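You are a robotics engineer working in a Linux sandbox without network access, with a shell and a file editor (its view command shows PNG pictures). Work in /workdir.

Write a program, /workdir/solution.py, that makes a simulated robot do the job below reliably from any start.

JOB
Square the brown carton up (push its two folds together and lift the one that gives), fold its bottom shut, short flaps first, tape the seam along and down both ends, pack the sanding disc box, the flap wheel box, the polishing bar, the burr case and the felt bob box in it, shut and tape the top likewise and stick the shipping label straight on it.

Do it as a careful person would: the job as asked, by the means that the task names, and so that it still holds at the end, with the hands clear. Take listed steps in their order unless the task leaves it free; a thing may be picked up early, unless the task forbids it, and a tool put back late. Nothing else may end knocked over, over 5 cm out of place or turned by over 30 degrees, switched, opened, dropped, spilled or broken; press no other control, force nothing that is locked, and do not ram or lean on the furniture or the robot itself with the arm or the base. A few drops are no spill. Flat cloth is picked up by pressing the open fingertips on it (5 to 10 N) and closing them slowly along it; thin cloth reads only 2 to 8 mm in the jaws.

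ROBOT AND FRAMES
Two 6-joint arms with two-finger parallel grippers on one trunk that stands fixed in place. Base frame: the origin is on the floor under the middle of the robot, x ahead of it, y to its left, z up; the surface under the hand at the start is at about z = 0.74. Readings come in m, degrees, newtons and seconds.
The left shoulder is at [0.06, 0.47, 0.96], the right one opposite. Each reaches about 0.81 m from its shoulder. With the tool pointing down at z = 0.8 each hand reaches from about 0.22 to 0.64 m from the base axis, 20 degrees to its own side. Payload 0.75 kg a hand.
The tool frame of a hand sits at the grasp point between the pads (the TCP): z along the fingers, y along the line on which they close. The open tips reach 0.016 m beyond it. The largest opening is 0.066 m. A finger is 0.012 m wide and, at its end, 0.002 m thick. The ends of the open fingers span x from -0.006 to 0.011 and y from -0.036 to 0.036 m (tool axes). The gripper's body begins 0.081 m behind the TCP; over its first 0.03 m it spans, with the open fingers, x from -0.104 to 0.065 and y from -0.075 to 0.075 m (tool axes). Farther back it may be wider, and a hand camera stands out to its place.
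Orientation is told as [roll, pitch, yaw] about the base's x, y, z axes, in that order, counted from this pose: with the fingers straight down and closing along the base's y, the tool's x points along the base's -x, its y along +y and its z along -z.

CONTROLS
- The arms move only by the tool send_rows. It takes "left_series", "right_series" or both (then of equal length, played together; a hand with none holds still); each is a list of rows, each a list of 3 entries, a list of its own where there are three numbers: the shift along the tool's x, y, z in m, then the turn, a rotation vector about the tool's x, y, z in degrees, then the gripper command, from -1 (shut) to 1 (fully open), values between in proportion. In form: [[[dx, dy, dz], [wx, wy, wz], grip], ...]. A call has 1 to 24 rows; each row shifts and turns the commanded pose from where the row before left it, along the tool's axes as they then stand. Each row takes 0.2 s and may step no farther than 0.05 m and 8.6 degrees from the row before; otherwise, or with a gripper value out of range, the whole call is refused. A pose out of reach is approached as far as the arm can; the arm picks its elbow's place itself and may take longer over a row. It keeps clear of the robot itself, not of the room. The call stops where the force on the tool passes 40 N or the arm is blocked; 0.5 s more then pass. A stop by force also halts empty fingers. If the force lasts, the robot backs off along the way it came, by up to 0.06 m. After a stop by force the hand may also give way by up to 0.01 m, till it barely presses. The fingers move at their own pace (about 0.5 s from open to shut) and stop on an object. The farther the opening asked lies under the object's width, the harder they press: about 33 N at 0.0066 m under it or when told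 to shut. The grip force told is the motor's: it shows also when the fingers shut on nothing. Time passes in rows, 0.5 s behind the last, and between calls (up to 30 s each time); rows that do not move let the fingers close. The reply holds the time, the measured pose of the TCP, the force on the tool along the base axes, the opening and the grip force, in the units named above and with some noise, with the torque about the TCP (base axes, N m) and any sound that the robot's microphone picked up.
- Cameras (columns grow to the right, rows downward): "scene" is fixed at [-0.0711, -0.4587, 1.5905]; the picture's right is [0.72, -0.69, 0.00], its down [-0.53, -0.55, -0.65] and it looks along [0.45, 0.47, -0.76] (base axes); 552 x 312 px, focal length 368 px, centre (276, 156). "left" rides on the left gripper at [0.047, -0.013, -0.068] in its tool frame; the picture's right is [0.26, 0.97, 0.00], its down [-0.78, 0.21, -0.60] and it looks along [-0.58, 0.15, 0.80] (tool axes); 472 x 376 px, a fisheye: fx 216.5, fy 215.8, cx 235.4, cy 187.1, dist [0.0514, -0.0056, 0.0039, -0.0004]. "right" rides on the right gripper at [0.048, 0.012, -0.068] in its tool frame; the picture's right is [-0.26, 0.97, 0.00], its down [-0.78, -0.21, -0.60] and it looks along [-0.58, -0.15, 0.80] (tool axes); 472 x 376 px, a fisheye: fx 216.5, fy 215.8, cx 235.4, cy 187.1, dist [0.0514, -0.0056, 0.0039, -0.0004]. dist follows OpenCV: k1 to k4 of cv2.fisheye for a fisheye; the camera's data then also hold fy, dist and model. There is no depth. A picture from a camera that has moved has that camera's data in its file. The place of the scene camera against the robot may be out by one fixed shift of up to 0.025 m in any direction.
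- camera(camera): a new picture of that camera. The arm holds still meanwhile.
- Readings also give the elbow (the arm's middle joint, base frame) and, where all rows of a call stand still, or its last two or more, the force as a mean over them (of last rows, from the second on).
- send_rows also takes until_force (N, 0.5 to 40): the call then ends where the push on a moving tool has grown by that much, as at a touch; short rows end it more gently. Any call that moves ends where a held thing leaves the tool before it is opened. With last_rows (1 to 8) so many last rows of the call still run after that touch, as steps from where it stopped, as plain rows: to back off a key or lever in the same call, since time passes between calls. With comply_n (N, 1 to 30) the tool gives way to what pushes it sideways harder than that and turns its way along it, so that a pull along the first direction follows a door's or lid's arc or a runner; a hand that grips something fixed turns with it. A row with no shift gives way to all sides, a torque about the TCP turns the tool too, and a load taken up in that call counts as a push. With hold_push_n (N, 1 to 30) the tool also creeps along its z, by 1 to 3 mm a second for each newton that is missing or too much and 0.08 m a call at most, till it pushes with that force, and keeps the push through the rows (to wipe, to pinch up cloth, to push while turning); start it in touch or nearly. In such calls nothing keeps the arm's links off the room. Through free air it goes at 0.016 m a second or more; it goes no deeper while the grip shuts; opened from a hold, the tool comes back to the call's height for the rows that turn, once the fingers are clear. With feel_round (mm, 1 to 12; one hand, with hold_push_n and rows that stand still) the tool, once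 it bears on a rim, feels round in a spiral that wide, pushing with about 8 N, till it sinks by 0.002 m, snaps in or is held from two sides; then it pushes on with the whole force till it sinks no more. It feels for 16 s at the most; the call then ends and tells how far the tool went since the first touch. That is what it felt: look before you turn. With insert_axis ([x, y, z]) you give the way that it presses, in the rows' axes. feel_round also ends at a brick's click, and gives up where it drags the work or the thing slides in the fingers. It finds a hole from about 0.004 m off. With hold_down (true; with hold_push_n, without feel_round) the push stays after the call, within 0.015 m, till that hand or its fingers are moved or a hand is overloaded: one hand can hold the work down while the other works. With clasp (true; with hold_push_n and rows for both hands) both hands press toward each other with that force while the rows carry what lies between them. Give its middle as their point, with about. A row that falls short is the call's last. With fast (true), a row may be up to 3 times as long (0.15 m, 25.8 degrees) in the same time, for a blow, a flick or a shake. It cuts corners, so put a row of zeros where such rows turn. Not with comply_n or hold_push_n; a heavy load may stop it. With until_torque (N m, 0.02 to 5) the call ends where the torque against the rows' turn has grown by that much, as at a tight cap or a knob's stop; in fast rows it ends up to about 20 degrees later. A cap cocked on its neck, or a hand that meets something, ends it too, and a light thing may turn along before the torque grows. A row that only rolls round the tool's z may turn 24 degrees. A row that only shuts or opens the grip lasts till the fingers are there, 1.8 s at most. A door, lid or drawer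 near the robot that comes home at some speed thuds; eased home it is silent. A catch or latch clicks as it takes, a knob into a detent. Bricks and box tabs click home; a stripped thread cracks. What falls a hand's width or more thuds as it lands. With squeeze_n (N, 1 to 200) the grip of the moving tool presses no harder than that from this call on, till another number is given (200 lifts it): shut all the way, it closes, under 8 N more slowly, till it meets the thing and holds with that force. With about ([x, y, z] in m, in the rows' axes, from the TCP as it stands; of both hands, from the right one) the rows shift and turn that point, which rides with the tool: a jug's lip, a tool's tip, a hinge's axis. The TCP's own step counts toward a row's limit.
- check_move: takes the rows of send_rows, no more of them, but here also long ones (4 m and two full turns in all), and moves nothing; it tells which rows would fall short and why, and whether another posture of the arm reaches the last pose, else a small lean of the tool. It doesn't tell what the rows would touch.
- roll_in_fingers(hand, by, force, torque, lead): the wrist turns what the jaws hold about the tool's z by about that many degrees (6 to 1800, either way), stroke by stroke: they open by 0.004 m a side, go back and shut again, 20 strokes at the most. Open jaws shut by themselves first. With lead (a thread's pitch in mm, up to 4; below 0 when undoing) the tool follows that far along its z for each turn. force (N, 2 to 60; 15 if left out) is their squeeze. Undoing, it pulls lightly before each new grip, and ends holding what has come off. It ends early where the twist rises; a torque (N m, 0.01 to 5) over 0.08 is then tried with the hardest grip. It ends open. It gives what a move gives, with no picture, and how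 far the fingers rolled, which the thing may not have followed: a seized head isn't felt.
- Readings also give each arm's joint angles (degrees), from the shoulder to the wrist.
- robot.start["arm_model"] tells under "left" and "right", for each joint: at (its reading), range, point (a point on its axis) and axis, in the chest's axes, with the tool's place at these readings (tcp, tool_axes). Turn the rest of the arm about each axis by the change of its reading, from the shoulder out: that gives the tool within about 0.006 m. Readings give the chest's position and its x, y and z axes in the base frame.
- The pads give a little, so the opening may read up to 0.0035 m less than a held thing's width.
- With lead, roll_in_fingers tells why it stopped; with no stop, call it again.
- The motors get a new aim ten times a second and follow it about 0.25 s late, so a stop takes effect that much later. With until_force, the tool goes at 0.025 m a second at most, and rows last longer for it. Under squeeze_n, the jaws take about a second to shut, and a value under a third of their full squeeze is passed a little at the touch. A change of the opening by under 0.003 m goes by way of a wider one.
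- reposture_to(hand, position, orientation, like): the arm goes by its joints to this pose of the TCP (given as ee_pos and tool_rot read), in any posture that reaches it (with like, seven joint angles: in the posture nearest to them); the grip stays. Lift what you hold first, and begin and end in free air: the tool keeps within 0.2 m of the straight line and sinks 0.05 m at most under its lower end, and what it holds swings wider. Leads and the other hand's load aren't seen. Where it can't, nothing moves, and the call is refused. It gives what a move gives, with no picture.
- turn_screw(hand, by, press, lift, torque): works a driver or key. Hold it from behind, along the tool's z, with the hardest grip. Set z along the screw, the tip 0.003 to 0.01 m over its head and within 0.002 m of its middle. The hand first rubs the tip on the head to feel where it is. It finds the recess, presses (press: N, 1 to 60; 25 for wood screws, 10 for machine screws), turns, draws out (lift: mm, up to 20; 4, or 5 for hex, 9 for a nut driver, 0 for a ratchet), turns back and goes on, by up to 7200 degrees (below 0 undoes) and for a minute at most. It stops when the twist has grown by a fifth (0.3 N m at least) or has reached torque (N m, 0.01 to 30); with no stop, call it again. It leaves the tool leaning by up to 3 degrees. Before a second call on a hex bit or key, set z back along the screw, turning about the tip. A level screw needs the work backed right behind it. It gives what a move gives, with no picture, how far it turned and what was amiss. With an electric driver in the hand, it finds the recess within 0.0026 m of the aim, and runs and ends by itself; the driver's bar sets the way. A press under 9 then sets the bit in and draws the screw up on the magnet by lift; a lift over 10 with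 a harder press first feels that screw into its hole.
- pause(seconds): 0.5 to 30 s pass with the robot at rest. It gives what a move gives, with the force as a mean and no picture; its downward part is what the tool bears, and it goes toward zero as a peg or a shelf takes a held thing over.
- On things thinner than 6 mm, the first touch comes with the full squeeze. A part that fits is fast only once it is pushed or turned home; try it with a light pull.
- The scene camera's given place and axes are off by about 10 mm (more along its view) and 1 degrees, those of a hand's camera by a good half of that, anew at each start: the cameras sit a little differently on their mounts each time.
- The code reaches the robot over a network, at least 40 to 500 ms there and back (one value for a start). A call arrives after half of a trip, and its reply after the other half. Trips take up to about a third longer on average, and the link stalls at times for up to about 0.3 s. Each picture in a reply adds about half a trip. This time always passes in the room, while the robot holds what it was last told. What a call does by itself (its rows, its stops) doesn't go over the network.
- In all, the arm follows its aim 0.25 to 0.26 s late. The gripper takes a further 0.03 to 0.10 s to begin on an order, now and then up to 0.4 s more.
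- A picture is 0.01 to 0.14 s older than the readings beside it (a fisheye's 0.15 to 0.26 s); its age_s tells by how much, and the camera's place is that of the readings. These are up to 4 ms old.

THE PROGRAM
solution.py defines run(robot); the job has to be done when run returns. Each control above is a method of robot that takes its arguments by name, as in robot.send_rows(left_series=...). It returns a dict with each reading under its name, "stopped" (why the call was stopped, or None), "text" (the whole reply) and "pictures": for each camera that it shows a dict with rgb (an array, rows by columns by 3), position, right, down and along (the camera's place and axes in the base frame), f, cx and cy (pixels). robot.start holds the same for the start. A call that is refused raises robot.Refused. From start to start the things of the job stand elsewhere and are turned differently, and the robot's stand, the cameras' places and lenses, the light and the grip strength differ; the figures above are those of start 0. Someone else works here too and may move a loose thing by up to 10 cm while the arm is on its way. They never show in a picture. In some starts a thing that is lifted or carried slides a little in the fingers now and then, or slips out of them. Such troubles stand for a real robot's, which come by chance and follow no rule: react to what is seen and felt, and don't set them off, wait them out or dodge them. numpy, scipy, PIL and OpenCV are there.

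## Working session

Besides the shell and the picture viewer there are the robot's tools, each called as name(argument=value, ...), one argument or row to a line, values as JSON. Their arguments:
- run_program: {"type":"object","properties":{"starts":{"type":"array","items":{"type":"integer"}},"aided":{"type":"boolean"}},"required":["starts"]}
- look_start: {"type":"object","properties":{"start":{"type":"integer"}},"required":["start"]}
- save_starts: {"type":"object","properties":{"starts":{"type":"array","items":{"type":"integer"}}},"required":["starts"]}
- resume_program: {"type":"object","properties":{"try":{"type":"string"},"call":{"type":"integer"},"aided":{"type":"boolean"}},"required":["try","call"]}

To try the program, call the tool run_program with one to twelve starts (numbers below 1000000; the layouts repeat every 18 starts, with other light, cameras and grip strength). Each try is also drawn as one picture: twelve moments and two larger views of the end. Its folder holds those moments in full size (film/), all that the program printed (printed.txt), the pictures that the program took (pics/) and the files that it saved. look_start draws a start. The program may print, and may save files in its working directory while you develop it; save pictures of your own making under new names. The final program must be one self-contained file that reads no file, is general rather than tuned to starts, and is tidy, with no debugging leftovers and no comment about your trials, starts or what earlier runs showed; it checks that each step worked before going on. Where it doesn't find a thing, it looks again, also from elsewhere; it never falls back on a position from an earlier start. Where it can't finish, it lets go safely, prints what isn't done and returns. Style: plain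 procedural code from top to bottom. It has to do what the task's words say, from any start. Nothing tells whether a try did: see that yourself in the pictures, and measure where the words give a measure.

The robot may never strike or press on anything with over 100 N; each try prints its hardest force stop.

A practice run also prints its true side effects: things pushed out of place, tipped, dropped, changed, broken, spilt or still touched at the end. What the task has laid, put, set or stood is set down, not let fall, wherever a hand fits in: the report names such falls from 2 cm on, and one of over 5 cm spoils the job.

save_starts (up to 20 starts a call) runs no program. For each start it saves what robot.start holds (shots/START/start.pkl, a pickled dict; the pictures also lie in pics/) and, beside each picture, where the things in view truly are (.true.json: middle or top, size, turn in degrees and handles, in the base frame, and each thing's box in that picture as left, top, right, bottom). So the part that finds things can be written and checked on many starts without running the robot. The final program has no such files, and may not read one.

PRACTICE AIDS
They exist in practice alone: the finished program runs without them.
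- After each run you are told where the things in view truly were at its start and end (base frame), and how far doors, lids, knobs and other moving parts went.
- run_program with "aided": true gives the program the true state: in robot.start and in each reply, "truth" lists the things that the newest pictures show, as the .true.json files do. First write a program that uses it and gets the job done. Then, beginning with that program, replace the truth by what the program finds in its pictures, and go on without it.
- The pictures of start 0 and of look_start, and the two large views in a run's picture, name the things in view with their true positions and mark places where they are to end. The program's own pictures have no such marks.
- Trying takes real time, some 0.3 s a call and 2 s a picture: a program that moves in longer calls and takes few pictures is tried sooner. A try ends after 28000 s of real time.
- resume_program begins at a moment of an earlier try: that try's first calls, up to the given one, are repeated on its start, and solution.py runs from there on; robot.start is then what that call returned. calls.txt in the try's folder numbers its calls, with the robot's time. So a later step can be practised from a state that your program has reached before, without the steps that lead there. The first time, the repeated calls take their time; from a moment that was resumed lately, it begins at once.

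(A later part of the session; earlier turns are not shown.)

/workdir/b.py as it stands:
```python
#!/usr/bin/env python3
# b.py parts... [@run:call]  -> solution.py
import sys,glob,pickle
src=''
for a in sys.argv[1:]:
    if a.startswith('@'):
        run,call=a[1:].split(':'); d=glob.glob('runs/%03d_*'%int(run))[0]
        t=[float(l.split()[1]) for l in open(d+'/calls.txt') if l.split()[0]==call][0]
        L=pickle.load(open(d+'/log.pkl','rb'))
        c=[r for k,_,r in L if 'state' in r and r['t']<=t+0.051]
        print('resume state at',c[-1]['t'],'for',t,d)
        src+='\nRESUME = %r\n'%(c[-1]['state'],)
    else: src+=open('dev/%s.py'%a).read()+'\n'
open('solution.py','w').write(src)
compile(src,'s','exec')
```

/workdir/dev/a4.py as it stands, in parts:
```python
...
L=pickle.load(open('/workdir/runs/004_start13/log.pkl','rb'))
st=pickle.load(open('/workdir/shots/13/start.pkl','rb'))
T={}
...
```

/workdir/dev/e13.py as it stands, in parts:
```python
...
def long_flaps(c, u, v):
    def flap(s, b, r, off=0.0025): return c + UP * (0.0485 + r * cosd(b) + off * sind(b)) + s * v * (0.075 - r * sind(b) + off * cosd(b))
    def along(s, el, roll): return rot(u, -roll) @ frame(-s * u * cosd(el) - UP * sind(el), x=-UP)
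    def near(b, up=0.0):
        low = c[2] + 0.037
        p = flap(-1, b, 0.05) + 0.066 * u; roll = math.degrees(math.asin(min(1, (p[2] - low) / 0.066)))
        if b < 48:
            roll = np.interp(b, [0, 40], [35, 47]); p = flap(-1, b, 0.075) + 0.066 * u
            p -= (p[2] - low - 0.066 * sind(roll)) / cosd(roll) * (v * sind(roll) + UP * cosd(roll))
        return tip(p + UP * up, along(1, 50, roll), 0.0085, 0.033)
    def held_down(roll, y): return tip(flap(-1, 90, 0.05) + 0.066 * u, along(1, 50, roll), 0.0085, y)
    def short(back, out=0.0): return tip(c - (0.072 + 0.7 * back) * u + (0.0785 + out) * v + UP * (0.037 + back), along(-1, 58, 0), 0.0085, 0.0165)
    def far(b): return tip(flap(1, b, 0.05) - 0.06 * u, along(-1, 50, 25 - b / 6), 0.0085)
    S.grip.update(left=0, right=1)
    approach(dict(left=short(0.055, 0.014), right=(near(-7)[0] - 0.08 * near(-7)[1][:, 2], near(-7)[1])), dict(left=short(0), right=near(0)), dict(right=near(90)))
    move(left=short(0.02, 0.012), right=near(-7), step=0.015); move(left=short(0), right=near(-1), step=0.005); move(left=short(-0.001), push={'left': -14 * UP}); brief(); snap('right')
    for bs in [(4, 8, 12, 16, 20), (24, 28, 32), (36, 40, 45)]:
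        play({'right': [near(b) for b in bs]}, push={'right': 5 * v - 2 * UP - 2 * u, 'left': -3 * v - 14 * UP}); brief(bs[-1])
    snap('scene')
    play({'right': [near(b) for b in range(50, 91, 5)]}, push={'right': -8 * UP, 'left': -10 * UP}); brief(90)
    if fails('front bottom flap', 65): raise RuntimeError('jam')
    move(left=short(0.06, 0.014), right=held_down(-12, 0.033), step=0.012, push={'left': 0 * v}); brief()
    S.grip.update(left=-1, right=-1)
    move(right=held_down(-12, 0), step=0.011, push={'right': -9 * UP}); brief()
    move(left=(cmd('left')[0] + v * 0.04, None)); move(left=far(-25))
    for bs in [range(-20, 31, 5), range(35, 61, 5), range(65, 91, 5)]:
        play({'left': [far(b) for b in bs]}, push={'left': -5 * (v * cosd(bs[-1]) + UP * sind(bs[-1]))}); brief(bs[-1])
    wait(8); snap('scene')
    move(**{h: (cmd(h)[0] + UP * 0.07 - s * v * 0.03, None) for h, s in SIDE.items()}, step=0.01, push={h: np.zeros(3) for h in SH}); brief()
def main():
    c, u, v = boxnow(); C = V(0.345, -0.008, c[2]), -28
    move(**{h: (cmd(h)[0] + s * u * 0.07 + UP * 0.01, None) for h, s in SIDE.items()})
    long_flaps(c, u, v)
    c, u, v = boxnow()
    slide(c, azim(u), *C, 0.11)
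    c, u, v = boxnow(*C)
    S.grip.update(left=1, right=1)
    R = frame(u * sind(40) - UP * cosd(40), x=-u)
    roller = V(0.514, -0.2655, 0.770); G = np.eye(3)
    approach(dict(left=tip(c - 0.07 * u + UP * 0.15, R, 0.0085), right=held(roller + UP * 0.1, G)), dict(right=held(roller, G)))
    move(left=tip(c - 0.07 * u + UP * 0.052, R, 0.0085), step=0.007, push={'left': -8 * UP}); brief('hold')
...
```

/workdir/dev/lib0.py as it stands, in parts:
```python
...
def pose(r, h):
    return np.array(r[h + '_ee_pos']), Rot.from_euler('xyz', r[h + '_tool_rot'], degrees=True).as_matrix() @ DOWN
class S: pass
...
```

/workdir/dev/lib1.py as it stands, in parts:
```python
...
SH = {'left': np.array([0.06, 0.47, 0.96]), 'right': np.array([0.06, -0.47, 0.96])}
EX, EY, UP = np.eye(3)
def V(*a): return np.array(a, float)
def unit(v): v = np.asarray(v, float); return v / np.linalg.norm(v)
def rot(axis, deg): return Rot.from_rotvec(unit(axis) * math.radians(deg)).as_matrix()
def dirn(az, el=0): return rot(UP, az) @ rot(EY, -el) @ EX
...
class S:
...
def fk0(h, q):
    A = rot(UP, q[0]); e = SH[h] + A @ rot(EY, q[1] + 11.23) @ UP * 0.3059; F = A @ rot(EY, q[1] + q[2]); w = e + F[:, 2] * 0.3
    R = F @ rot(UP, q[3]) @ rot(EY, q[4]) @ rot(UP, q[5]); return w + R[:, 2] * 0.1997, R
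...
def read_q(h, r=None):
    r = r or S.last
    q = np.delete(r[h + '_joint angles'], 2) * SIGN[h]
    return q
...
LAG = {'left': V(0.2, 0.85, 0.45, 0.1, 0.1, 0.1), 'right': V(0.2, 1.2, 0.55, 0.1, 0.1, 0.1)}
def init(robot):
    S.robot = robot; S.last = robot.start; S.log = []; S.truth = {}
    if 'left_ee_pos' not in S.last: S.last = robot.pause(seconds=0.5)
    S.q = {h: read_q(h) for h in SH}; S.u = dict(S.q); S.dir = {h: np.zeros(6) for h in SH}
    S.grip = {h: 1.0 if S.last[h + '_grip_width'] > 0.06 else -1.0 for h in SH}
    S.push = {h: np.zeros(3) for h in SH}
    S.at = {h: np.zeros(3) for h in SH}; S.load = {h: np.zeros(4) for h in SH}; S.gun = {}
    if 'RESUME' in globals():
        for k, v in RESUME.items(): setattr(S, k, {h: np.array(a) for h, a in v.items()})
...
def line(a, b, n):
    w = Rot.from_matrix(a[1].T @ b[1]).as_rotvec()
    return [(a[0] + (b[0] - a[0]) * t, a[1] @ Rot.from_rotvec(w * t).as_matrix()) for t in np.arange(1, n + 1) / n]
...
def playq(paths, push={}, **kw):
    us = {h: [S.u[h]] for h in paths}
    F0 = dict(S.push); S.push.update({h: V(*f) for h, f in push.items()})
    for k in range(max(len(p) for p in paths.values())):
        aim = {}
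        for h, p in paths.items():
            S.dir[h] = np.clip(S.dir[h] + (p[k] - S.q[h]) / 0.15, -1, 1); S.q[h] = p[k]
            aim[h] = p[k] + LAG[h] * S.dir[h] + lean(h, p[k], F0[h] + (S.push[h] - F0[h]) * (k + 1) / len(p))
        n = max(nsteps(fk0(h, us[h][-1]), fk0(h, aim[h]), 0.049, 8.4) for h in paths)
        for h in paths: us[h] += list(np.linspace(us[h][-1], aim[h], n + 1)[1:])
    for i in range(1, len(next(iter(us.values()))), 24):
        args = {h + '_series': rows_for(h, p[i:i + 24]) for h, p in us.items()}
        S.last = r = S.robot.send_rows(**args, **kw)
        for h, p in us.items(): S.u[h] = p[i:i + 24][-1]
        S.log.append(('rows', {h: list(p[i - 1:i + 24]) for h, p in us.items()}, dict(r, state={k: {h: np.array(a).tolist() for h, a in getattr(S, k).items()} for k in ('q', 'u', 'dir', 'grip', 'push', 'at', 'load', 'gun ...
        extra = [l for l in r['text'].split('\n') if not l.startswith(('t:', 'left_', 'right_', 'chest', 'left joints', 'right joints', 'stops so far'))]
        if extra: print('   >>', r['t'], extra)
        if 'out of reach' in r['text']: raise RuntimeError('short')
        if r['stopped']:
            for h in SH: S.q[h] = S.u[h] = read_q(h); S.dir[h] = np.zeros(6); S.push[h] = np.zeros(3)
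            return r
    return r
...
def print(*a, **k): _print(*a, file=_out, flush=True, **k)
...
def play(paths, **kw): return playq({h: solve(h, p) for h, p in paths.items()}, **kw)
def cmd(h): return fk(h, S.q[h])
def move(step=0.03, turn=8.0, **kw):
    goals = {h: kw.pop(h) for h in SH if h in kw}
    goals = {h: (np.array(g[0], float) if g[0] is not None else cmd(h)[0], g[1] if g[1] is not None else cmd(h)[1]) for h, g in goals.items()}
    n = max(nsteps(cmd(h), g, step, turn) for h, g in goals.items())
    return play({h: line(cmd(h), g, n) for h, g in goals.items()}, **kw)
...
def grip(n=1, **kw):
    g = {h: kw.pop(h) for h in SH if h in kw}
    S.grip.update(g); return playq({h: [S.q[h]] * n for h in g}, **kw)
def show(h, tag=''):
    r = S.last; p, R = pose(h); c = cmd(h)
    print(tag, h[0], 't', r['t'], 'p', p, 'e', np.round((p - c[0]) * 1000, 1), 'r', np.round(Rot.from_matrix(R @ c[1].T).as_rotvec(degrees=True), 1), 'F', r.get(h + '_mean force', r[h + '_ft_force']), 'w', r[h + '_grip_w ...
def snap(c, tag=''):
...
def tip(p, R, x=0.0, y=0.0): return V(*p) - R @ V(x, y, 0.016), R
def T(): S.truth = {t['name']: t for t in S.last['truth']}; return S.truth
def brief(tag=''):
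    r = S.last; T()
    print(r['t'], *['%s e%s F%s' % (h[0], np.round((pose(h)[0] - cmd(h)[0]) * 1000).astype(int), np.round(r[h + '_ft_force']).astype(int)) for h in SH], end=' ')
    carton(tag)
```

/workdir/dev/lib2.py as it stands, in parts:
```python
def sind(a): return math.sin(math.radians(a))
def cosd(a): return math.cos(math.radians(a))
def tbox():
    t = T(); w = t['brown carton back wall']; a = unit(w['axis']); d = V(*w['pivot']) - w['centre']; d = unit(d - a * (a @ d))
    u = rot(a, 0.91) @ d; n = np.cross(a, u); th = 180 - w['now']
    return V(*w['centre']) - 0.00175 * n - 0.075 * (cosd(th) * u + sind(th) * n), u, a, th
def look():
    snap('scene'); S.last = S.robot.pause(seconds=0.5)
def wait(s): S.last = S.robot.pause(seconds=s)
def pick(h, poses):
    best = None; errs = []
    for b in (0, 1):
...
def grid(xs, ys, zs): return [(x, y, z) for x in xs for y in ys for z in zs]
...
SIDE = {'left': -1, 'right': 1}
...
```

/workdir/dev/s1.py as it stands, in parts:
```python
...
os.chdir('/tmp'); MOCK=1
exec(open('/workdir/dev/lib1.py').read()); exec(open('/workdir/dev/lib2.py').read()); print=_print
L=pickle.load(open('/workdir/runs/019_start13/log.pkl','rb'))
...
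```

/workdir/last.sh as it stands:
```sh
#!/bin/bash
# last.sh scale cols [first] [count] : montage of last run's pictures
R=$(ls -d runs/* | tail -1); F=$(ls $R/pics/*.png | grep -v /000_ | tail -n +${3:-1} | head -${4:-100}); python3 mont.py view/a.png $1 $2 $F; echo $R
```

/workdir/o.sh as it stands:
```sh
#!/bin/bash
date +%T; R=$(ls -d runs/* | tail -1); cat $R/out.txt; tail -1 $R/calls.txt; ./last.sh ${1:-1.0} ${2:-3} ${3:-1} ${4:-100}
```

View /workdir/view/a.png

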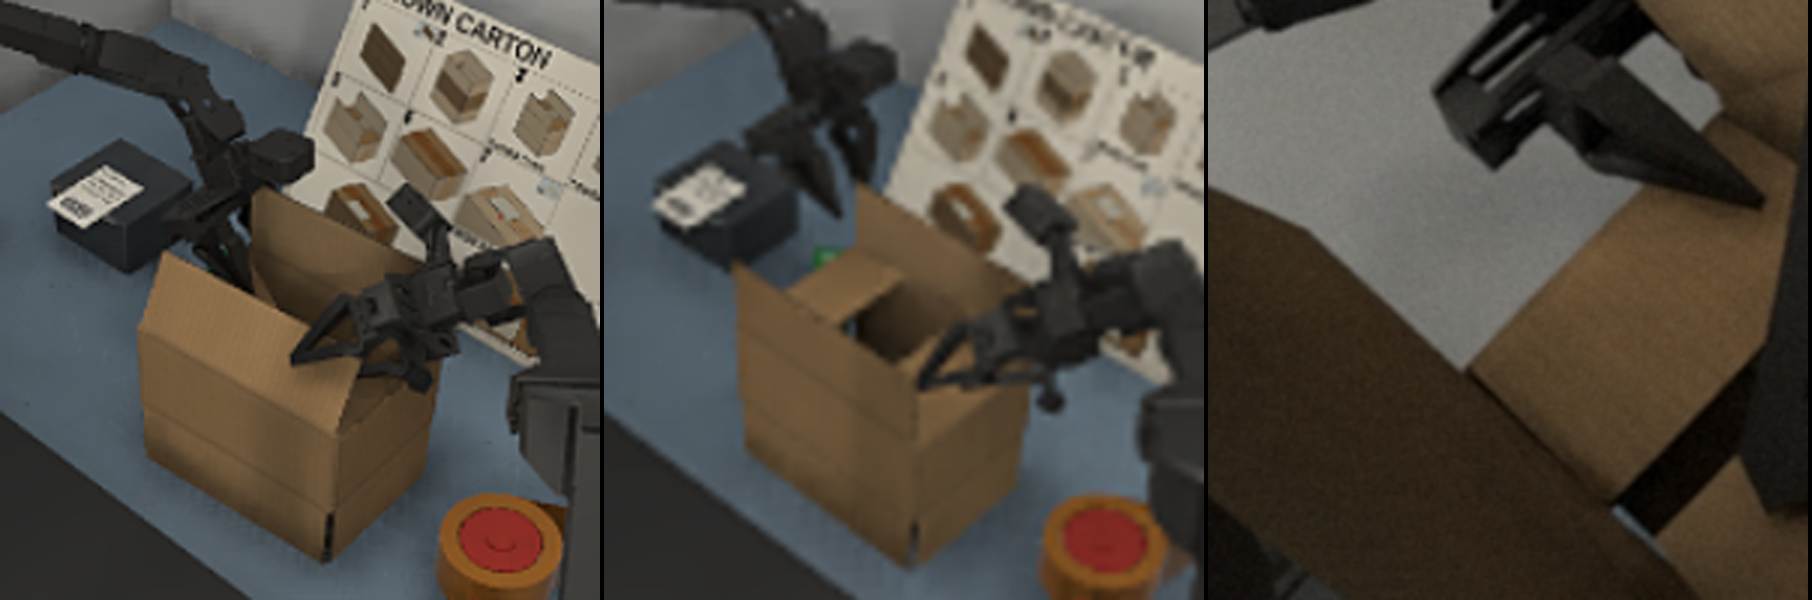

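```bash
cd /workdir && python3 - <<'E'
s=open('dev/e13.py').read()
s=s.replace("low = c[2] + 0.037","low = c[2] + 0.040").replace("[0, 40], [35, 47]","[0, 35], [35, 54]").replace("if b < 48:","if b < 36:").replace("p = flap(-1, b, 0.05) + 0.066 * u; roll","p = flap(-1, b, 0.053) + 0.066 * u; roll")
s=s.replace("push={'right': 5 * v - 2 * UP - 2 * u, 'left': -3 * v - 14 * UP}","push={'right': 7 * v - 3 * UP - 2 * u, 'left': -6 * v - 14 * UP + 2 * u}")
s=s.replace("move(left=short(0.06, 0.014), right","move(left=short(0.09, 0.014), right").replace("move(left=(cmd('left')[0] + v * 0.04, None)); move(left=far(-25))","move(left=(cmd('left')[0] + v * 0.04, None)); move(left=far(-35))")
open('dev/e13.py','w').write(s)
s=open('dev/lib2.py').read()
old=s[:s.index('def look():')]
new='''def tbox():
    t = T(); S.seen = getattr(S, 'seen', {})
    if 'brown carton back wall' in t:
        w = t['brown carton back wall']; a = unit(w['axis']); d = V(*w['pivot']) - w['centre']; d = unit(d - a * (a @ d))
        u = rot(a, 0.91) @ d; n = np.cross(a, u); th = 180 - w['now']
        return V(*w['centre']) - 0.00175 * n - 0.075 * (cosd(th) * u + sind(th) * n), u, a, th
    w = t['brown carton']; u = dirn(w['yaw']); n = unit((V(*t['brown carton inside']['top']) - w['centre']) * [1, 1, 0])
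    return V(*w['centre']) + 0.0767 * n, u, np.cross(u, n), 90
'''
open('dev/lib2.py','w').write(s.replace(old,new))
E
./b.py lib1 lib2 e13 @17:79 && ./dry.py 17:79 | tail -2
```

```text
resume state at 182.5 for 183.8 runs/017_start13

 time 0.5
```

resume_program(
  try="017_start13",
  call=79,
  aided=true,
)

```text
start 13: the program ran to its end; ended at 186 s after 2 calls; force stops 0; side effects: none; picture: runs/030_start13/film.png
truly, at the start (base frame, m): brown carton middle [0.345, 0.15, 0.742], turned -90.0 degrees; sanding disc box middle [0.244, 0.519, 0.759], turned 133.0 degrees; brown carton inside top [0.303, 0.15, 0.818], turned -90.0 degrees; flap wheel box middle [0.354, 0.532, 0.758], turned -36.0 degrees; polishing bar middle [0.556, 0.234, 0.753], turned 130.0 degrees; burr case middle [0.271, -0.387, 0.751], turned 114.0 degrees; felt bob box middle [0.384, -0.366, 0.757], turned -19.0 degrees; shipping label middle [0.473, 0.395, 0.815], turned -90.0 degrees; brown carton back wall middle [0.345, 0.0, 0.751], turned to 178.0 degrees (shut 90.0, open 0.0); brown carton back top flap middle [0.431, 0.0, 0.751], turned to 0.0 degrees (shut 90.0, open 0.0); brown carton back bottom flap middle [0.259, 0.0, 0.751], turned to 0.0 degrees (shut 90.0, open 0.0); brown carton front top flap middle [0.431, 0.15, 0.742], turned to 0.0 degrees (shut 90.0, open 0.0); brown carton left wall middle [0.345, 0.185, 0.748], turned to 2.0 degrees (shut 90.0, open 0.0); brown carton front bottom flap middle [0.259, 0.15, 0.742], turned to 0.0 degrees (shut 90.0, open 0.0); brown carton left top flap middle [0.428, 0.185, 0.748], turned to 0.0 degrees (shut 90.0, open 0.0); red tape gun middle [0.363, -0.215, 0.769], turned 0.0 degrees
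truly, at the end (base frame, m): brown carton middle [0.286, 0.032, 0.864], turned -91.0 degrees; sanding disc box middle [0.244, 0.519, 0.759], turned 133.0 degrees; brown carton inside top [0.363, 0.03, 0.906], turned -91.0 degrees; flap wheel box middle [0.354, 0.532, 0.758], turned -36.0 degrees; burr case middle [0.271, -0.387, 0.751], turned 114.0 degrees; felt bob box middle [0.384, -0.366, 0.757], turned -19.0 degrees; shipping label middle [0.473, 0.395, 0.815], turned -90.0 degrees; brown carton left bottom flap middle [0.364, 0.104, 0.914], turned to 81.3 degrees (shut 90.0, open 0.0); brown carton right bottom flap middle [0.362, -0.045, 0.914], turned to 80.7 degrees (shut 90.0, open 0.0); brown carton left wall middle [0.365, 0.141, 0.864], turned to 89.5 degrees (shut 90.0, open 0.0); brown carton right wall middle [0.361, -0.082, 0.864], turned to 89.5 degrees (shut 90.0, open 0.0); brown carton front bottom flap middle [0.286, 0.032, 0.95], turned to -0.6 degrees (shut 90.0, open 0.0); brown carton back bottom flap middle [0.441, 0.028, 0.95], turned to -1.2 degrees (shut 90.0, open 0.0); brown carton back wall middle [0.44, 0.028, 0.864], turned to 90.5 degrees (shut 90.0, open 0.0); brown carton left top flap middle [0.365, 0.141, 0.782], turned to -0.0 degrees (shut 90.0, open 0.0); brown carton right top flap middle [0.361, -0.082, 0.782], turned to 0.0 degrees (shut 90.0, open 0.0)
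truly, parts that move: brown carton back wall turns from 90 (shut) to 0 (open) degrees: 178 at the start, 90.5 to 178 on the way, 90.5 at the end; brown carton back top flap turns from 90 (shut) to 0 (open) degrees: 0 at the start, 0 to 0 on the way, 0 at the end; brown carton back bottom flap turns from 90 (shut) to 0 (open) degrees: 0 at the start, -1.2 to 0 on the way, -1.2 at the end; brown carton front top flap turns from 90 (shut) to 0 (open) degrees: 0 at the start, 0 to 0 on the way, 0 at the end; brown carton left wall turns from 90 (shut) to 0 (open) degrees: 2 at the start, 2 to 89.5 on the way, 89.5 at the end; brown carton front bottom flap turns from 90 (shut) to 0 (open) degrees: 0 at the start, -0.6 to 0 on the way, -0.6 at the end; brown carton left top flap turns from 90 (shut) to 0 (open) degrees: 0 at the start, 0 to 0 on the way, -0 at the end; brown carton left bottom flap turns from 90 (shut) to 0 (open) degrees: 81.3 at the start, 81.3 to 81.3 on the way, 81.3 at the end
```

```bash
cd /workdir && ./o.sh 0.9 4 9 16 | cut -c1-150
```

```text
00:03:03
Traceback (most recent call last):
  File "solution.py", line 137, in run
    try: main()
         ~~~~^^
  File "solution.py", line 314, in main
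    c, u, v = boxnow(); C = V(0.345, -0.008, c[2]), -28
              ~~~~~~^^
  File "solution.py", line 280, in boxnow
    look(); c, u, a, th = tbox()
                          ~~~~^^
  File "solution.py", line 153, in tbox
    return V(*w['centre']) - 0.00175 * n - 0.075 * (cosd(th) * u + sind(th) * n), u, a, th
                                                    ^^^^
NameError: name 'cosd' is not defined

81 185.6 s pause
runs/030_start13Traceback (most recent call last):
  File "/workdir/mont.py", line 12, in <module>
    H=max(i.shape[0] for i in ims);W=max(i.shape[1] for i in ims)
ValueError: max() iterable argument is empty
```

```bash
cd /workdir && (echo "def sind(a): return math.sin(math.radians(a))
def cosd(a): return math.cos(math.radians(a))"; cat dev/lib2.py) > /tmp/l && mv /tmp/l dev/lib2.py && ./b.py lib1 lib2 e13 @17:79 && ./dry.py 17:79 | tail -4
```

```text
resume state at 182.5 for 183.8 runs/017_start13
pick right [  29.   51.   43.   39.   90. -131.] [  43.   11.  115.   -3.   55. -135.] [  43.   11.  115.   -3.   38. -135.] [  43.   25.  119.   -3.   55. -135.]
travel 2 41 0
pick left [-82.   6. 110.  46.  47. -75.] [-37.  -4. 139. -66.  37. 113.] [-37.  -4. 139. -66.  37. 113.] [-37.  -4. 139. -66.  37. 113.]
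 time 133.9
```

resume_program(
  try="017_start13",
  call=79,
  aided=true,
)

```text
start 13: the program ran to its end; ended at 263 s after 38 calls; force stops 0; side effects: to carton front bottom is still touched; picture: runs/031_start13/film.png
truly, at the start (base frame, m): brown carton middle [0.345, 0.15, 0.742], turned -90.0 degrees; sanding disc box middle [0.244, 0.519, 0.759], turned 133.0 degrees; brown carton inside top [0.303, 0.15, 0.818], turned -90.0 degrees; flap wheel box middle [0.354, 0.532, 0.758], turned -36.0 degrees; polishing bar middle [0.556, 0.234, 0.753], turned 130.0 degrees; burr case middle [0.271, -0.387, 0.751], turned 114.0 degrees; felt bob box middle [0.384, -0.366, 0.757], turned -19.0 degrees; shipping label middle [0.473, 0.395, 0.815], turned -90.0 degrees; brown carton back wall middle [0.345, 0.0, 0.751], turned to 178.0 degrees (shut 90.0, open 0.0); brown carton back top flap middle [0.431, 0.0, 0.751], turned to 0.0 degrees (shut 90.0, open 0.0); brown carton back bottom flap middle [0.259, 0.0, 0.751], turned to 0.0 degrees (shut 90.0, open 0.0); brown carton front top flap middle [0.431, 0.15, 0.742], turned to 0.0 degrees (shut 90.0, open 0.0); brown carton left wall middle [0.345, 0.185, 0.748], turned to 2.0 degrees (shut 90.0, open 0.0); brown carton front bottom flap middle [0.259, 0.15, 0.742], turned to 0.0 degrees (shut 90.0, open 0.0); brown carton left top flap middle [0.428, 0.185, 0.748], turned to 0.0 degrees (shut 90.0, open 0.0); red tape gun middle [0.363, -0.215, 0.769], turned 0.0 degrees
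truly, at the end (base frame, m): brown carton middle [0.295, -0.064, 0.864], turned -33.0 degrees; sanding disc box middle [0.244, 0.519, 0.759], turned 133.0 degrees; brown carton inside top [0.337, 0.0, 0.906], turned -33.0 degrees; flap wheel box middle [0.354, 0.532, 0.758], turned -36.0 degrees; burr case middle [0.271, -0.387, 0.751], turned 114.0 degrees; felt bob box middle [0.384, -0.366, 0.757], turned -19.0 degrees; shipping label middle [0.473, 0.395, 0.815], turned -90.0 degrees; brown carton left bottom flap middle [0.277, 0.038, 0.908], turned to 89.7 degrees (shut 90.0, open 0.0); brown carton front bottom flap middle [0.316, -0.032, 0.912], turned to 90.0 degrees (shut 90.0, open 0.0); brown carton left wall middle [0.246, 0.06, 0.864], turned to 87.4 degrees (shut 90.0, open 0.0); red tape gun middle [0.363, -0.215, 0.769], turned 0.0 degrees; brown carton back bottom flap middle [0.384, 0.06, 0.95], turned to 0.8 degrees (shut 90.0, open 0.0); brown carton back wall middle [0.385, 0.061, 0.864], turned to 92.6 degrees (shut 90.0, open 0.0); brown carton right bottom flap middle [0.402, -0.041, 0.908], turned to 89.7 degrees (shut 90.0, open 0.0); brown carton left top flap middle [0.246, 0.06, 0.781], turned to -0.0 degrees (shut 90.0, open 0.0); brown carton front top flap middle [0.296, -0.062, 0.777], turned to 2.9 degrees (shut 90.0, open 0.0)
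truly, parts that move: brown carton back wall turns from 90 (shut) to 0 (open) degrees: 178 at the start, 87.6 to 178 on the way, 92.6 at the end; brown carton back top flap turns from 90 (shut) to 0 (open) degrees: 0 at the start, -0.9 to 4.8 on the way, 4.8 at the end; brown carton back bottom flap turns from 90 (shut) to 0 (open) degrees: 0 at the start, -2.5 to 6.1 on the way, 0.8 at the end; brown carton front top flap turns from 90 (shut) to 0 (open) degrees: 0 at the start, 0 to 9.4 on the way, 2.9 at the end; brown carton left wall turns from 90 (shut) to 0 (open) degrees: 2 at the start, 2 to 92.4 on the way, 87.4 at the end; brown carton front bottom flap turns from 90 (shut) to 0 (open) degrees: 0 at the start, -0.6 to 90.4 on the way, 90 at the end; brown carton left top flap turns from 90 (shut) to 0 (open) degrees: 0 at the start, 0 to 0 on the way, -0 at the end; brown carton left bottom flap turns from 90 (shut) to 0 (open) degrees: 81.3 at the start, 81.2 to 140.2 on the way, 89.7 at the end
```

```bash
cd /workdir && ./o.sh 0.9 4 9 16 | cut -c1-150
```

```text
00:05:44
[0.3633 0.0302 0.864 ] -91.17256527973089 89.5
199.3 l e[ -4   4 -23] F[ 3 -2 16] r e[0 1 0] F[-4 -3  2]  lbf=140 lw=87 rbf=98 rw=87 [([0.28, 0.032, 0.864], -91.0, 90)]
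201.6 l e[ -2   4 -23] F[ 6 -4 16] r e[ 0  2 -1] F[-10  -5   6] 20 fbf=15 lbf=140 lw=87 rbf=98 rw=87 [([0.285, 0.029, 0.864], -89.0, 90)]
203.1 l e[  2   6 -22] F[ 8 -3 14] r e[-2  4  2] F[-14  -4   9] 32 btf=3 fbf=22 lbf=140 lw=87 rbf=98 rw=87 [([0.291, 0.028, 0.864], -88.0, 90)]
204.5 l e[  3   8 -23] F[ 8 -1 13] r e[-2  2  0] F[-4  2  4] 45 bbf=-2 btf=5 fbf=34 lbf=140 lw=87 rbf=98 rw=87 [([0.295, 0.026, 0.864], -86.0, 90)]
207.5 l e[  4   9 -23] F[ 1  2 18] r e[-4  0  0] F[ 4  5 11] 90 bbf=-2 fbf=84 lbf=140 lw=87 rbf=98 rw=87 [([0.296, 0.025, 0.864], -85.0, 90)]
210.4 l e[  0  -1 -11] F[-1  0 -4] r e[-6  0 -3] F[4 6 9]  fbf=90 ftf=2 lbf=94 lw=92 rbf=93 rw=92 [([0.292, 0.027, 0.864], -85.0, 90)]
211.8 l e[  0   0 -10] F[ 0  0 -2] r e[-2 -5 -3] F[ 4  3 10]  fbf=90 ftf=9 lbf=90 lw=92 rbf=90 rw=92 [([0.297, 0.02, 0.863], -84.0, 88)]
217.7 l e[  0   3 -16] F[10 -2  1] r e[-7 -3 -3] F[ 0  2 10] 30 bbf=3 fbf=90 ftf=9 lbf=90 lw=87 rbf=90 rw=87 [([0.279, 0.013, 0.863], -73.0, 90)]
219.7 l e[  6   8 -12] F[13 -1  4] r e[-10  -2  -4] F[-3  0 12] 60 bbf=6 fbf=90 ftf=8 lbf=90 lw=87 rbf=90 rw=87 [([0.272, 0.01, 0.863], -68.0, 90)]
221.9 l e[  9  12 -11] F[10  4  3] r e[-11  -2  -4] F[-4  0 11] 90 bbf=4 fbf=90 ftf=8 lbf=90 lw=87 rbf=90 rw=87 [([0.268, 0.007, 0.863], -65.0, 90)]
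233.6 l e[ 2  1 -7] F[-6  3 -2] r e[-1  1  0] F[ 0  2 -3]  fbf=53 lbf=89 lw=87 rbf=87 rw=87 [([0.273, 0.007, 0.864], -65.0, 90)]
[0.344  0.0378 0.864 ] -65.07489783588217 87.4
252.7 l e[-1  3 -8] F[ 0  1 -4] r e[ 0  0 -3] F[-8 -5 -1] slid fbf=52 lbf=89 lw=88 rbf=85 rw=88 [([0.3, -0.088, 0.864], -26.0, 90)]
[ 0.3339 -0.0192  0.864 ] -26.0 90
263.3 l e[-2  1 -5] F[-3  0 18] r e[-3  0 -6] F[1 0 2] hold fbf=90 lbf=90 lw=87 rbf=90 [([0.295, -0.064, 0.864], -33.0, 90)]
117 263.3 s send_rows
runs/031_start13Traceback (most recent call last):
  File "/workdir/mont.py", line 12, in <module>
    H=max(i.shape[0] for i in ims);W=max(i.shape[1] for i in ims)
ValueError: max() iterable argument is empty
```

```bash
cd /workdir && cat > dev/a8.py <<'E'
import pickle,glob,numpy as np,os
os.chdir('/tmp'); exec(open('/workdir/dev/lib1.py').read()); print=_print
import matplotlib; matplotlib.use('Agg'); import matplotlib.pyplot as plt
D={h:[] for h in SH}
for d in sorted(glob.glob('/workdir/runs/0*_start13/log.pkl')):
    for k,us,r in pickle.load(open(d,'rb')):
        if k!='rows' or 'state' not in r or r['stopped']: continue
        st=r['state']
        for h in us:
            if np.any(st.get('push',{}).get(h,0)) or np.any(st.get('load',{}).get(h,0)): continue
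            if np.linalg.norm(r[h+'_ft_force'])>9 or 0.002<r[h+'_grip_width']<0.03: continue
            q=read_q(h,r); u=np.array(st['u'][h]); p,R=fk0(h,q); w=p-0.1*R[:,2]-SH[h]; e=0.3059*np.sin(np.radians(q[1]+11.23))
            reach=w@dirn(q[0])
            D[h].append(np.r_[u-q,st['dir'][h],reach,reach-e,q])
fig,ax=plt.subplots(2,6,figsize=(18,6))
for i,h in enumerate(SH):
    A=np.array(D[h])
    for j in range(6):
        ax[i,j].scatter(A[:,13 if j==2 else 12],A[:,j],c=A[:,6+j],cmap='coolwarm',s=12); ax[i,j].grid(); ax[i,j].set_title(h+str(j))
plt.tight_layout(); plt.savefig('/workdir/view/a.png',dpi=80)
E
python3 dev/a8.py
```

```text
Traceback (most recent call last):
  File "/workdir/dev/a8.py", line 3, in <module>
    import matplotlib; matplotlib.use('Agg'); import matplotlib.pyplot as plt
    ^^^^^^^^^^^^^^^^^
ModuleNotFoundError: No module named 'matplotlib'
```

View /workdir/view/a.png

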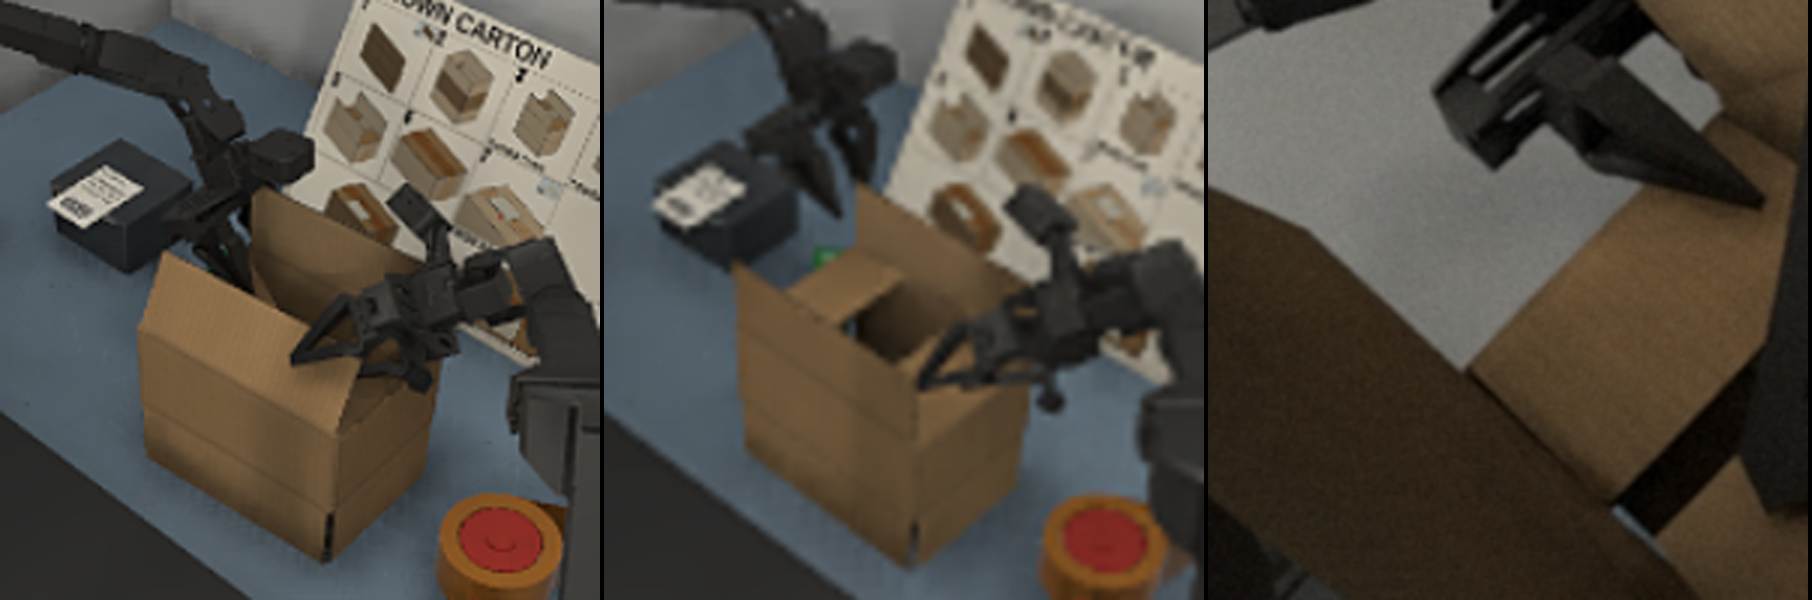

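```bash
cd /workdir && cat > dev/plot.py <<'E'
import numpy as np,cv2
def scatter(x,y,c=None,title='',W=260,H=220,yl=None):
    im=np.full((H,W,3),255,np.uint8); x=np.array(x,float);y=np.array(y,float); y0,y1=yl or (y.min(),y.max()); x0,x1=x.min(),x.max()+1e-9
    P=lambda a,b:(int(30+(a-x0)/(x1-x0)*(W-36)),int(H-16-(b-y0)/(y1-y0+1e-9)*(H-30)))
    for t in np.linspace(y0,y1,5): cv2.line(im,P(x0,t),P(x1,t),(210,210,210)); cv2.putText(im,'%.3g'%t,(0,P(x0,t)[1]+4),0,.33,(0,0,0))
    for i in range(len(x)): cv2.circle(im,P(x[i],y[i]),2,(0,0,0) if c is None else (int(127-127*c[i]),0,int(127+127*c[i])),-1)
    cv2.putText(im,'%s  x %.3g..%.3g'%(title,x0,x1),(34,H-3),0,.38,(0,0,0)); return im
E
python3 - <<'E'
s=open('/workdir/dev/a8.py').read()
s=s.replace("import matplotlib; matplotlib.use('Agg'); import matplotlib.pyplot as plt","exec(open('/workdir/dev/plot.py').read())")
s=s[:s.index('fig,ax')]+'''cv2.imwrite('/workdir/view/a.png',np.vstack([np.hstack([scatter(A[:,13 if j==2 else 12],A[:,j],A[:,6+j],h+str(j),yl=(-2,2) if j in(1,2) else (-1,1)) for j in range(6)]) for h in SH for A in [np.array(D[h])]]))'''
open('/workdir/dev/a8.py','w').write(s)
E
python3 dev/a8.py
```

```text
(no output)
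```

View /workdir/view/a.png

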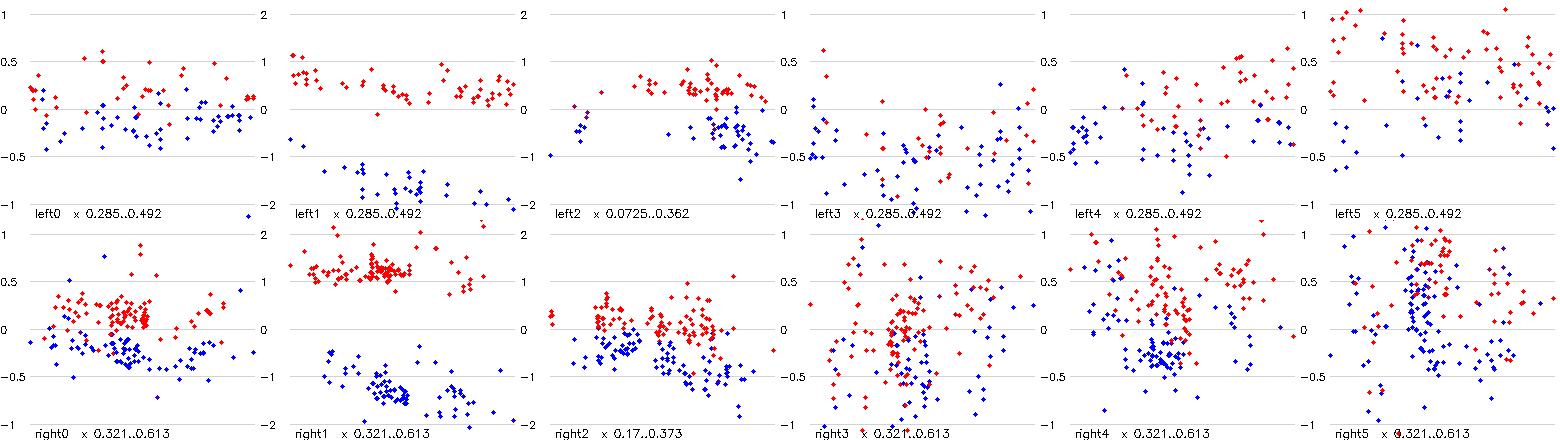

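```bash
cd /workdir && python3 - <<'E'
s=open('/workdir/dev/a8.py').read()
s=s[:s.index('cv2.imwrite')]
exec(s)
from scipy.optimize import least_squares
st=pickle.load(open('/workdir/shots/13/start.pkl','rb'))
for h in SH:
    A=np.array(D[h]); q=A[:,14:20]; u=q+A[:,:6]; d=A[:,6:12]; p0=V(*st[h+'_ee_pos']); print(h,len(A),p0,st[h+'_tool_rot'],st[h+'_joint angles'])
    PU=[fk0(h,x) for x in u]
    def res(x,m):
        x=x*m; Rz=Rot.from_rotvec(np.radians(x[3:6])).as_matrix(); out=[]
        for k in range(len(A)):
            qq=q[k]+x[6:12]*d[k]+V(0,x[12]*A[k,12]+x[14]*(A[k,12]-.4)*d[k,1]+x[16],x[13]*A[k,13]+x[15]*(A[k,13]-.3)*d[k,2]+x[17],0,0,0); p,R=fk0(h,qq)
            out+=list((Rz@(PU[k][0]-p0)+p0+x[:3]/1e3-p)*1e3)+list(3*Rot.from_matrix(Rz@PU[k][1]@R.T).as_rotvec(degrees=True))
        return np.r_[out,x*.01]
    for name,idx in [('lag',range(6,12)),('lag+sag',range(6,14)),('T+lag',range(12)),('T+lag+sag',range(14)),('all',range(18)),('noT',range(6,18))]:
        m=np.zeros(18); m[list(idx)]=1
        r=least_squares(res,np.zeros(18),args=(m,),loss='soft_l1',max_nfev=12); e=res(r.x,m)[:-18].reshape(-1,6)
        print(name,np.round(np.median(abs(e),0)*1.48,1),np.round(r.x*m,2)[list(idx)])
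E
```

```text
left 106 [0.3104 0.3695 1.0124] [0.3, 0.5, -0.1] [21.9, -15.7, 0.0, 115.8, -0.1, 80.4, 21.7]
lag [1.1 1.2 6.1 2.6 1.  0.8] [0.17 0.67 0.42 0.27 0.12 0.28]
lag+sag [1.2 1.2 1.5 1.3 1.1 0.6] [ 0.19  1.03  0.53  0.14  0.19  0.06 -1.49 -0.49]
T+lag [1.3 1.4 2.1 1.1 0.8 0.6] [ 0.3  -0.28 -1.92  0.75  0.3  -0.    0.19  0.97  0.55  0.06  0.23  0.11]
T+lag+sag [0.9 0.8 1.1 0.6 0.6 0.6] [ 0.53 -0.46  2.57  0.06 -0.53  0.04  0.17  0.96  0.52  0.11  0.25  0.07 -1.97 -1.18]
all [0.8 0.8 0.9 0.7 0.6 0.6] [ 1.18 -0.86  2.05  0.08 -0.52  0.02  0.16  0.97  0.53  0.11  0.24  0.09 -3.25 -0.38  1.61  0.44  0.67 -0.36]
noT [1.1 1.1 1.2 1.4 1.2 0.6] [ 0.19  1.01  0.51  0.15  0.2   0.08 -3.02 -1.08  1.58  0.18  0.63  0.17]
right 200 [0.3547 0.0058 0.9776] [-0.3, 0.1, 0.0] [58.2, 50.9, 0.0, 24.8, 0.0, 104.7, 58.2]
lag [1.9 1.2 2.2 1.  0.7 0.9] [0.18 1.18 0.4  0.13 0.2  0.1 ]
lag+sag [1.2 1.4 1.6 1.2 0.7 0.9] [ 0.18  1.2   0.41  0.09  0.2   0.06 -0.05 -0.49]
T+lag [1.  1.  1.7 0.8 0.7 0.7] [-1.37 -0.21 -0.97  0.1  -0.02  0.16  0.19  1.2   0.41  0.13  0.21  0.15]
T+lag+sag [0.8 1.  1.4 0.6 0.7 0.7] [-0.85  0.32  8.49  0.9  -0.71  0.16  0.18  1.18  0.39  0.13  0.23  0.13 -1.82 -1.03]
all [0.8 1.  1.  0.6 0.6 0.6] [-0.05  1.2   5.01  0.71 -0.52  0.17  0.18  1.09  0.42  0.13  0.23  0.14 -2.76 -0.42  1.8   0.79  0.98 -0.42]
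noT [1.2 1.3 1.2 1.  0.7 0.9] [ 0.18  1.09  0.42  0.1   0.21  0.07 -1.64 -1.74  1.94  0.69  0.72  0.35]
```

```bash
cd /workdir
python3 - <<'E'
s=open('dev/lib1.py').read()
s=s.replace("aim[h] = p[k] + LAG[h] * S.dir[h] +","aim[h] = p[k] + slack(h, p[k]) +")
s=s.replace("def init(robot):","""def slack(h, q):
    p, R = fk0(h, q); a = (p - 0.1 * R[:, 2] - SH[h]) @ dirn(q[0]); b = a - 0.3059 * math.sin(math.radians(q[1] + 11.23))
    x = {'left': [1.01, 0.51, -3.02, -1.08, 0.63, 0.17], 'right': [1.09, 0.42, -1.64, -1.74, 0.72, 0.35]}[h]
    return S.dir[h] * V(0.18, x[0] + 1.7 * (a - 0.4), x[1] + 0.5 * (b - 0.3), 0.12, 0.2, 0.08) + V(0, x[2] * a + x[4], x[3] * b + x[5], 0, 0, 0)
def init(robot):""")
open('dev/lib1.py','w').write(s)
s=open('dev/e13.py').read()
a=s.index("    S.grip.update(left=0, right=1)"); b=s.index("    for bs in [range(-20, 31, 5)")
s=s[:a]+'''    def hold(b): return tip(flap(-1, b, 0.045) + 0.01 * u, along(1, 50, -15), 0.0085)
    wait(4); move(right=hold(-10), push={'right': 0 * v}, step=0.02)
    S.grip.update(left=-1, right=-1)
    move(left=(cmd('left')[0] + v * 0.04, None), right=hold(10))
    play({'right': [hold(b) for b in range(20, 91, 10)]}); move(right=hold(90), push={'right': -12 * UP}); brief()
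    move(left=far(-30)); brief()
'''+s[b:]
s=s.replace("tip(flap(1, b, 0.05) - 0.06 * u, along(-1, 50, 25 - b / 6), 0.0085)","tip(flap(1, b, 0.056) - 0.0 * u, along(-1, 40, 25 - b / 6), 0.0085)")
s=s.replace("push={'left': -5 * (v * cosd(bs[-1]) + UP * sind(bs[-1]))}","push={'left': -6 * (v * cosd(bs[-1]) + UP * sind(bs[-1])), 'right': 4 * v * cosd(bs[-1]) - 12 * UP}")
s=s.replace("    move(**{h: (cmd(h)[0] + s * u * 0.07 + UP * 0.01, None) for h, s in SIDE.items()})\n","")
open('dev/e14.py','w').write(s)
E
grep -n 210.4 runs/031*/calls.txt; ./b.py lib1 lib2 e14 @31:94 && ./dry.py 31:94 | tail -3
```

```text
94:94 210.4 s send_rows
resume state at 210.4 for 210.4 runs/031_start13
travel 2 41 0
pick left [-82.   6. 110.  46.  47. -75.] [-37.  -4. 139. -66.  37. 113.] [-37.  -4. 139. -66.  37. 113.] [-37.  -4. 139. -66.  37. 113.]
 time 118.8
```

resume_program(
  try="031_start13",
  call=94,
  aided=true,
)

```text
start 13: the program ran to its end; ended at 340 s after 63 calls; force stops 0; side effects: to gun is still touched; picture: runs/032_start13/film.png
truly, at the start (base frame, m): brown carton middle [0.345, 0.15, 0.742], turned -90.0 degrees; sanding disc box middle [0.244, 0.519, 0.759], turned 133.0 degrees; brown carton inside top [0.303, 0.15, 0.818], turned -90.0 degrees; flap wheel box middle [0.354, 0.532, 0.758], turned -36.0 degrees; polishing bar middle [0.556, 0.234, 0.753], turned 130.0 degrees; burr case middle [0.271, -0.387, 0.751], turned 114.0 degrees; felt bob box middle [0.384, -0.366, 0.757], turned -19.0 degrees; shipping label middle [0.473, 0.395, 0.815], turned -90.0 degrees; brown carton back wall middle [0.345, 0.0, 0.751], turned to 178.0 degrees (shut 90.0, open 0.0); brown carton back top flap middle [0.431, 0.0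, 0.751], turned to 0.0 degrees (shut 90.0, open 0.0); brown carton back bottom flap middle [0.259, 0.0, 0.751], turned to 0.0 degrees (shut 90.0, open 0.0); brown carton front top flap middle [0.431, 0.15, 0.742], turned to 0.0 degrees (shut 90.0, open 0.0); brown carton left wall middle [0.345, 0.185, 0.748], turned to 2.0 degrees (shut 90.0, open 0.0); brown carton front bottom flap middle [0.259, 0.15, 0.742], turned to 0.0 degrees (shut 90.0, open 0.0); brown carton left top flap middle [0.428, 0.185, 0.748], turned to 0.0 degrees (shut 90.0, open 0.0); red tape gun middle [0.363, -0.215, 0.769], turned 0.0 degrees
truly, at the end (base frame, m): brown carton middle [0.323, -0.087, 0.864], turned -27.0 degrees; sanding disc box middle [0.244, 0.519, 0.759], turned 133.0 degrees; brown carton inside top [0.358, -0.019, 0.906], turned -27.0 degrees; flap wheel box middle [0.354, 0.532, 0.758], turned -36.0 degrees; polishing bar middle [0.556, 0.234, 0.753], turned 130.0 degrees; burr case middle [0.271, -0.387, 0.751], turned 114.0 degrees; felt bob box middle [0.384, -0.366, 0.757], turned -19.0 degrees; shipping label middle [0.473, 0.395, 0.815], turned -90.0 degrees; red tape gun middle [0.222, 0.049, 1.005], turned -26.0 degrees; brown carton left wall middle [0.259, 0.033, 0.864], turned to 89.7 degrees (shut 90.0, open 0.0); brown carton left bottom flap middle [0.293, 0.015, 0.909], turned to 89.6 degrees (shut 90.0, open 0.0); brown carton left top flap middle [0.259, 0.033, 0.782], turned to -0.0 degrees (shut 90.0, open 0.0); brown carton back wall middle [0.394, 0.049, 0.864], turned to 90.3 degrees (shut 90.0, open 0.0); brown carton back bottom flap middle [0.376, 0.015, 0.914], turned to 87.5 degrees (shut 90.0, open 0.0); brown carton back top flap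 middle [0.394, 0.049, 0.778], turned to 0.1 degrees (shut 90.0, open 0.0); brown carton front bottom flap middle [0.34, -0.053, 0.914], turned to 87.7 degrees (shut 90.0, open 0.0)
truly, parts that move: brown carton back wall turns from 90 (shut) to 0 (open) degrees: 178 at the start, 87.6 to 178 on the way, 90.3 at the end; brown carton back top flap turns from 90 (shut) to 0 (open) degrees: 0 at the start, -0.9 to 4.9 on the way, 0.1 at the end; brown carton back bottom flap turns from 90 (shut) to 0 (open) degrees: 0 at the start, -2.5 to 90.4 on the way, 87.5 at the end; brown carton front top flap turns from 90 (shut) to 0 (open) degrees: 0 at the start, 0 to 1.9 on the way, 1.4 at the end; brown carton left wall turns from 90 (shut) to 0 (open) degrees: 2 at the start, 2 to 92.4 on the way, 89.7 at the end; brown carton front bottom flap turns from 90 (shut) to 0 (open) degrees: 0 at the start, -0.6 to 90.4 on the way, 87.7 at the end; brown carton left top flap turns from 90 (shut) to 0 (open) degrees: 0 at the start, 0 to 0 on the way, -0 at the end; brown carton left bottom flap turns from 90 (shut) to 0 (open) degrees: 81.3 at the start, 81.2 to 140.2 on the way, 89.6 at the end
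```

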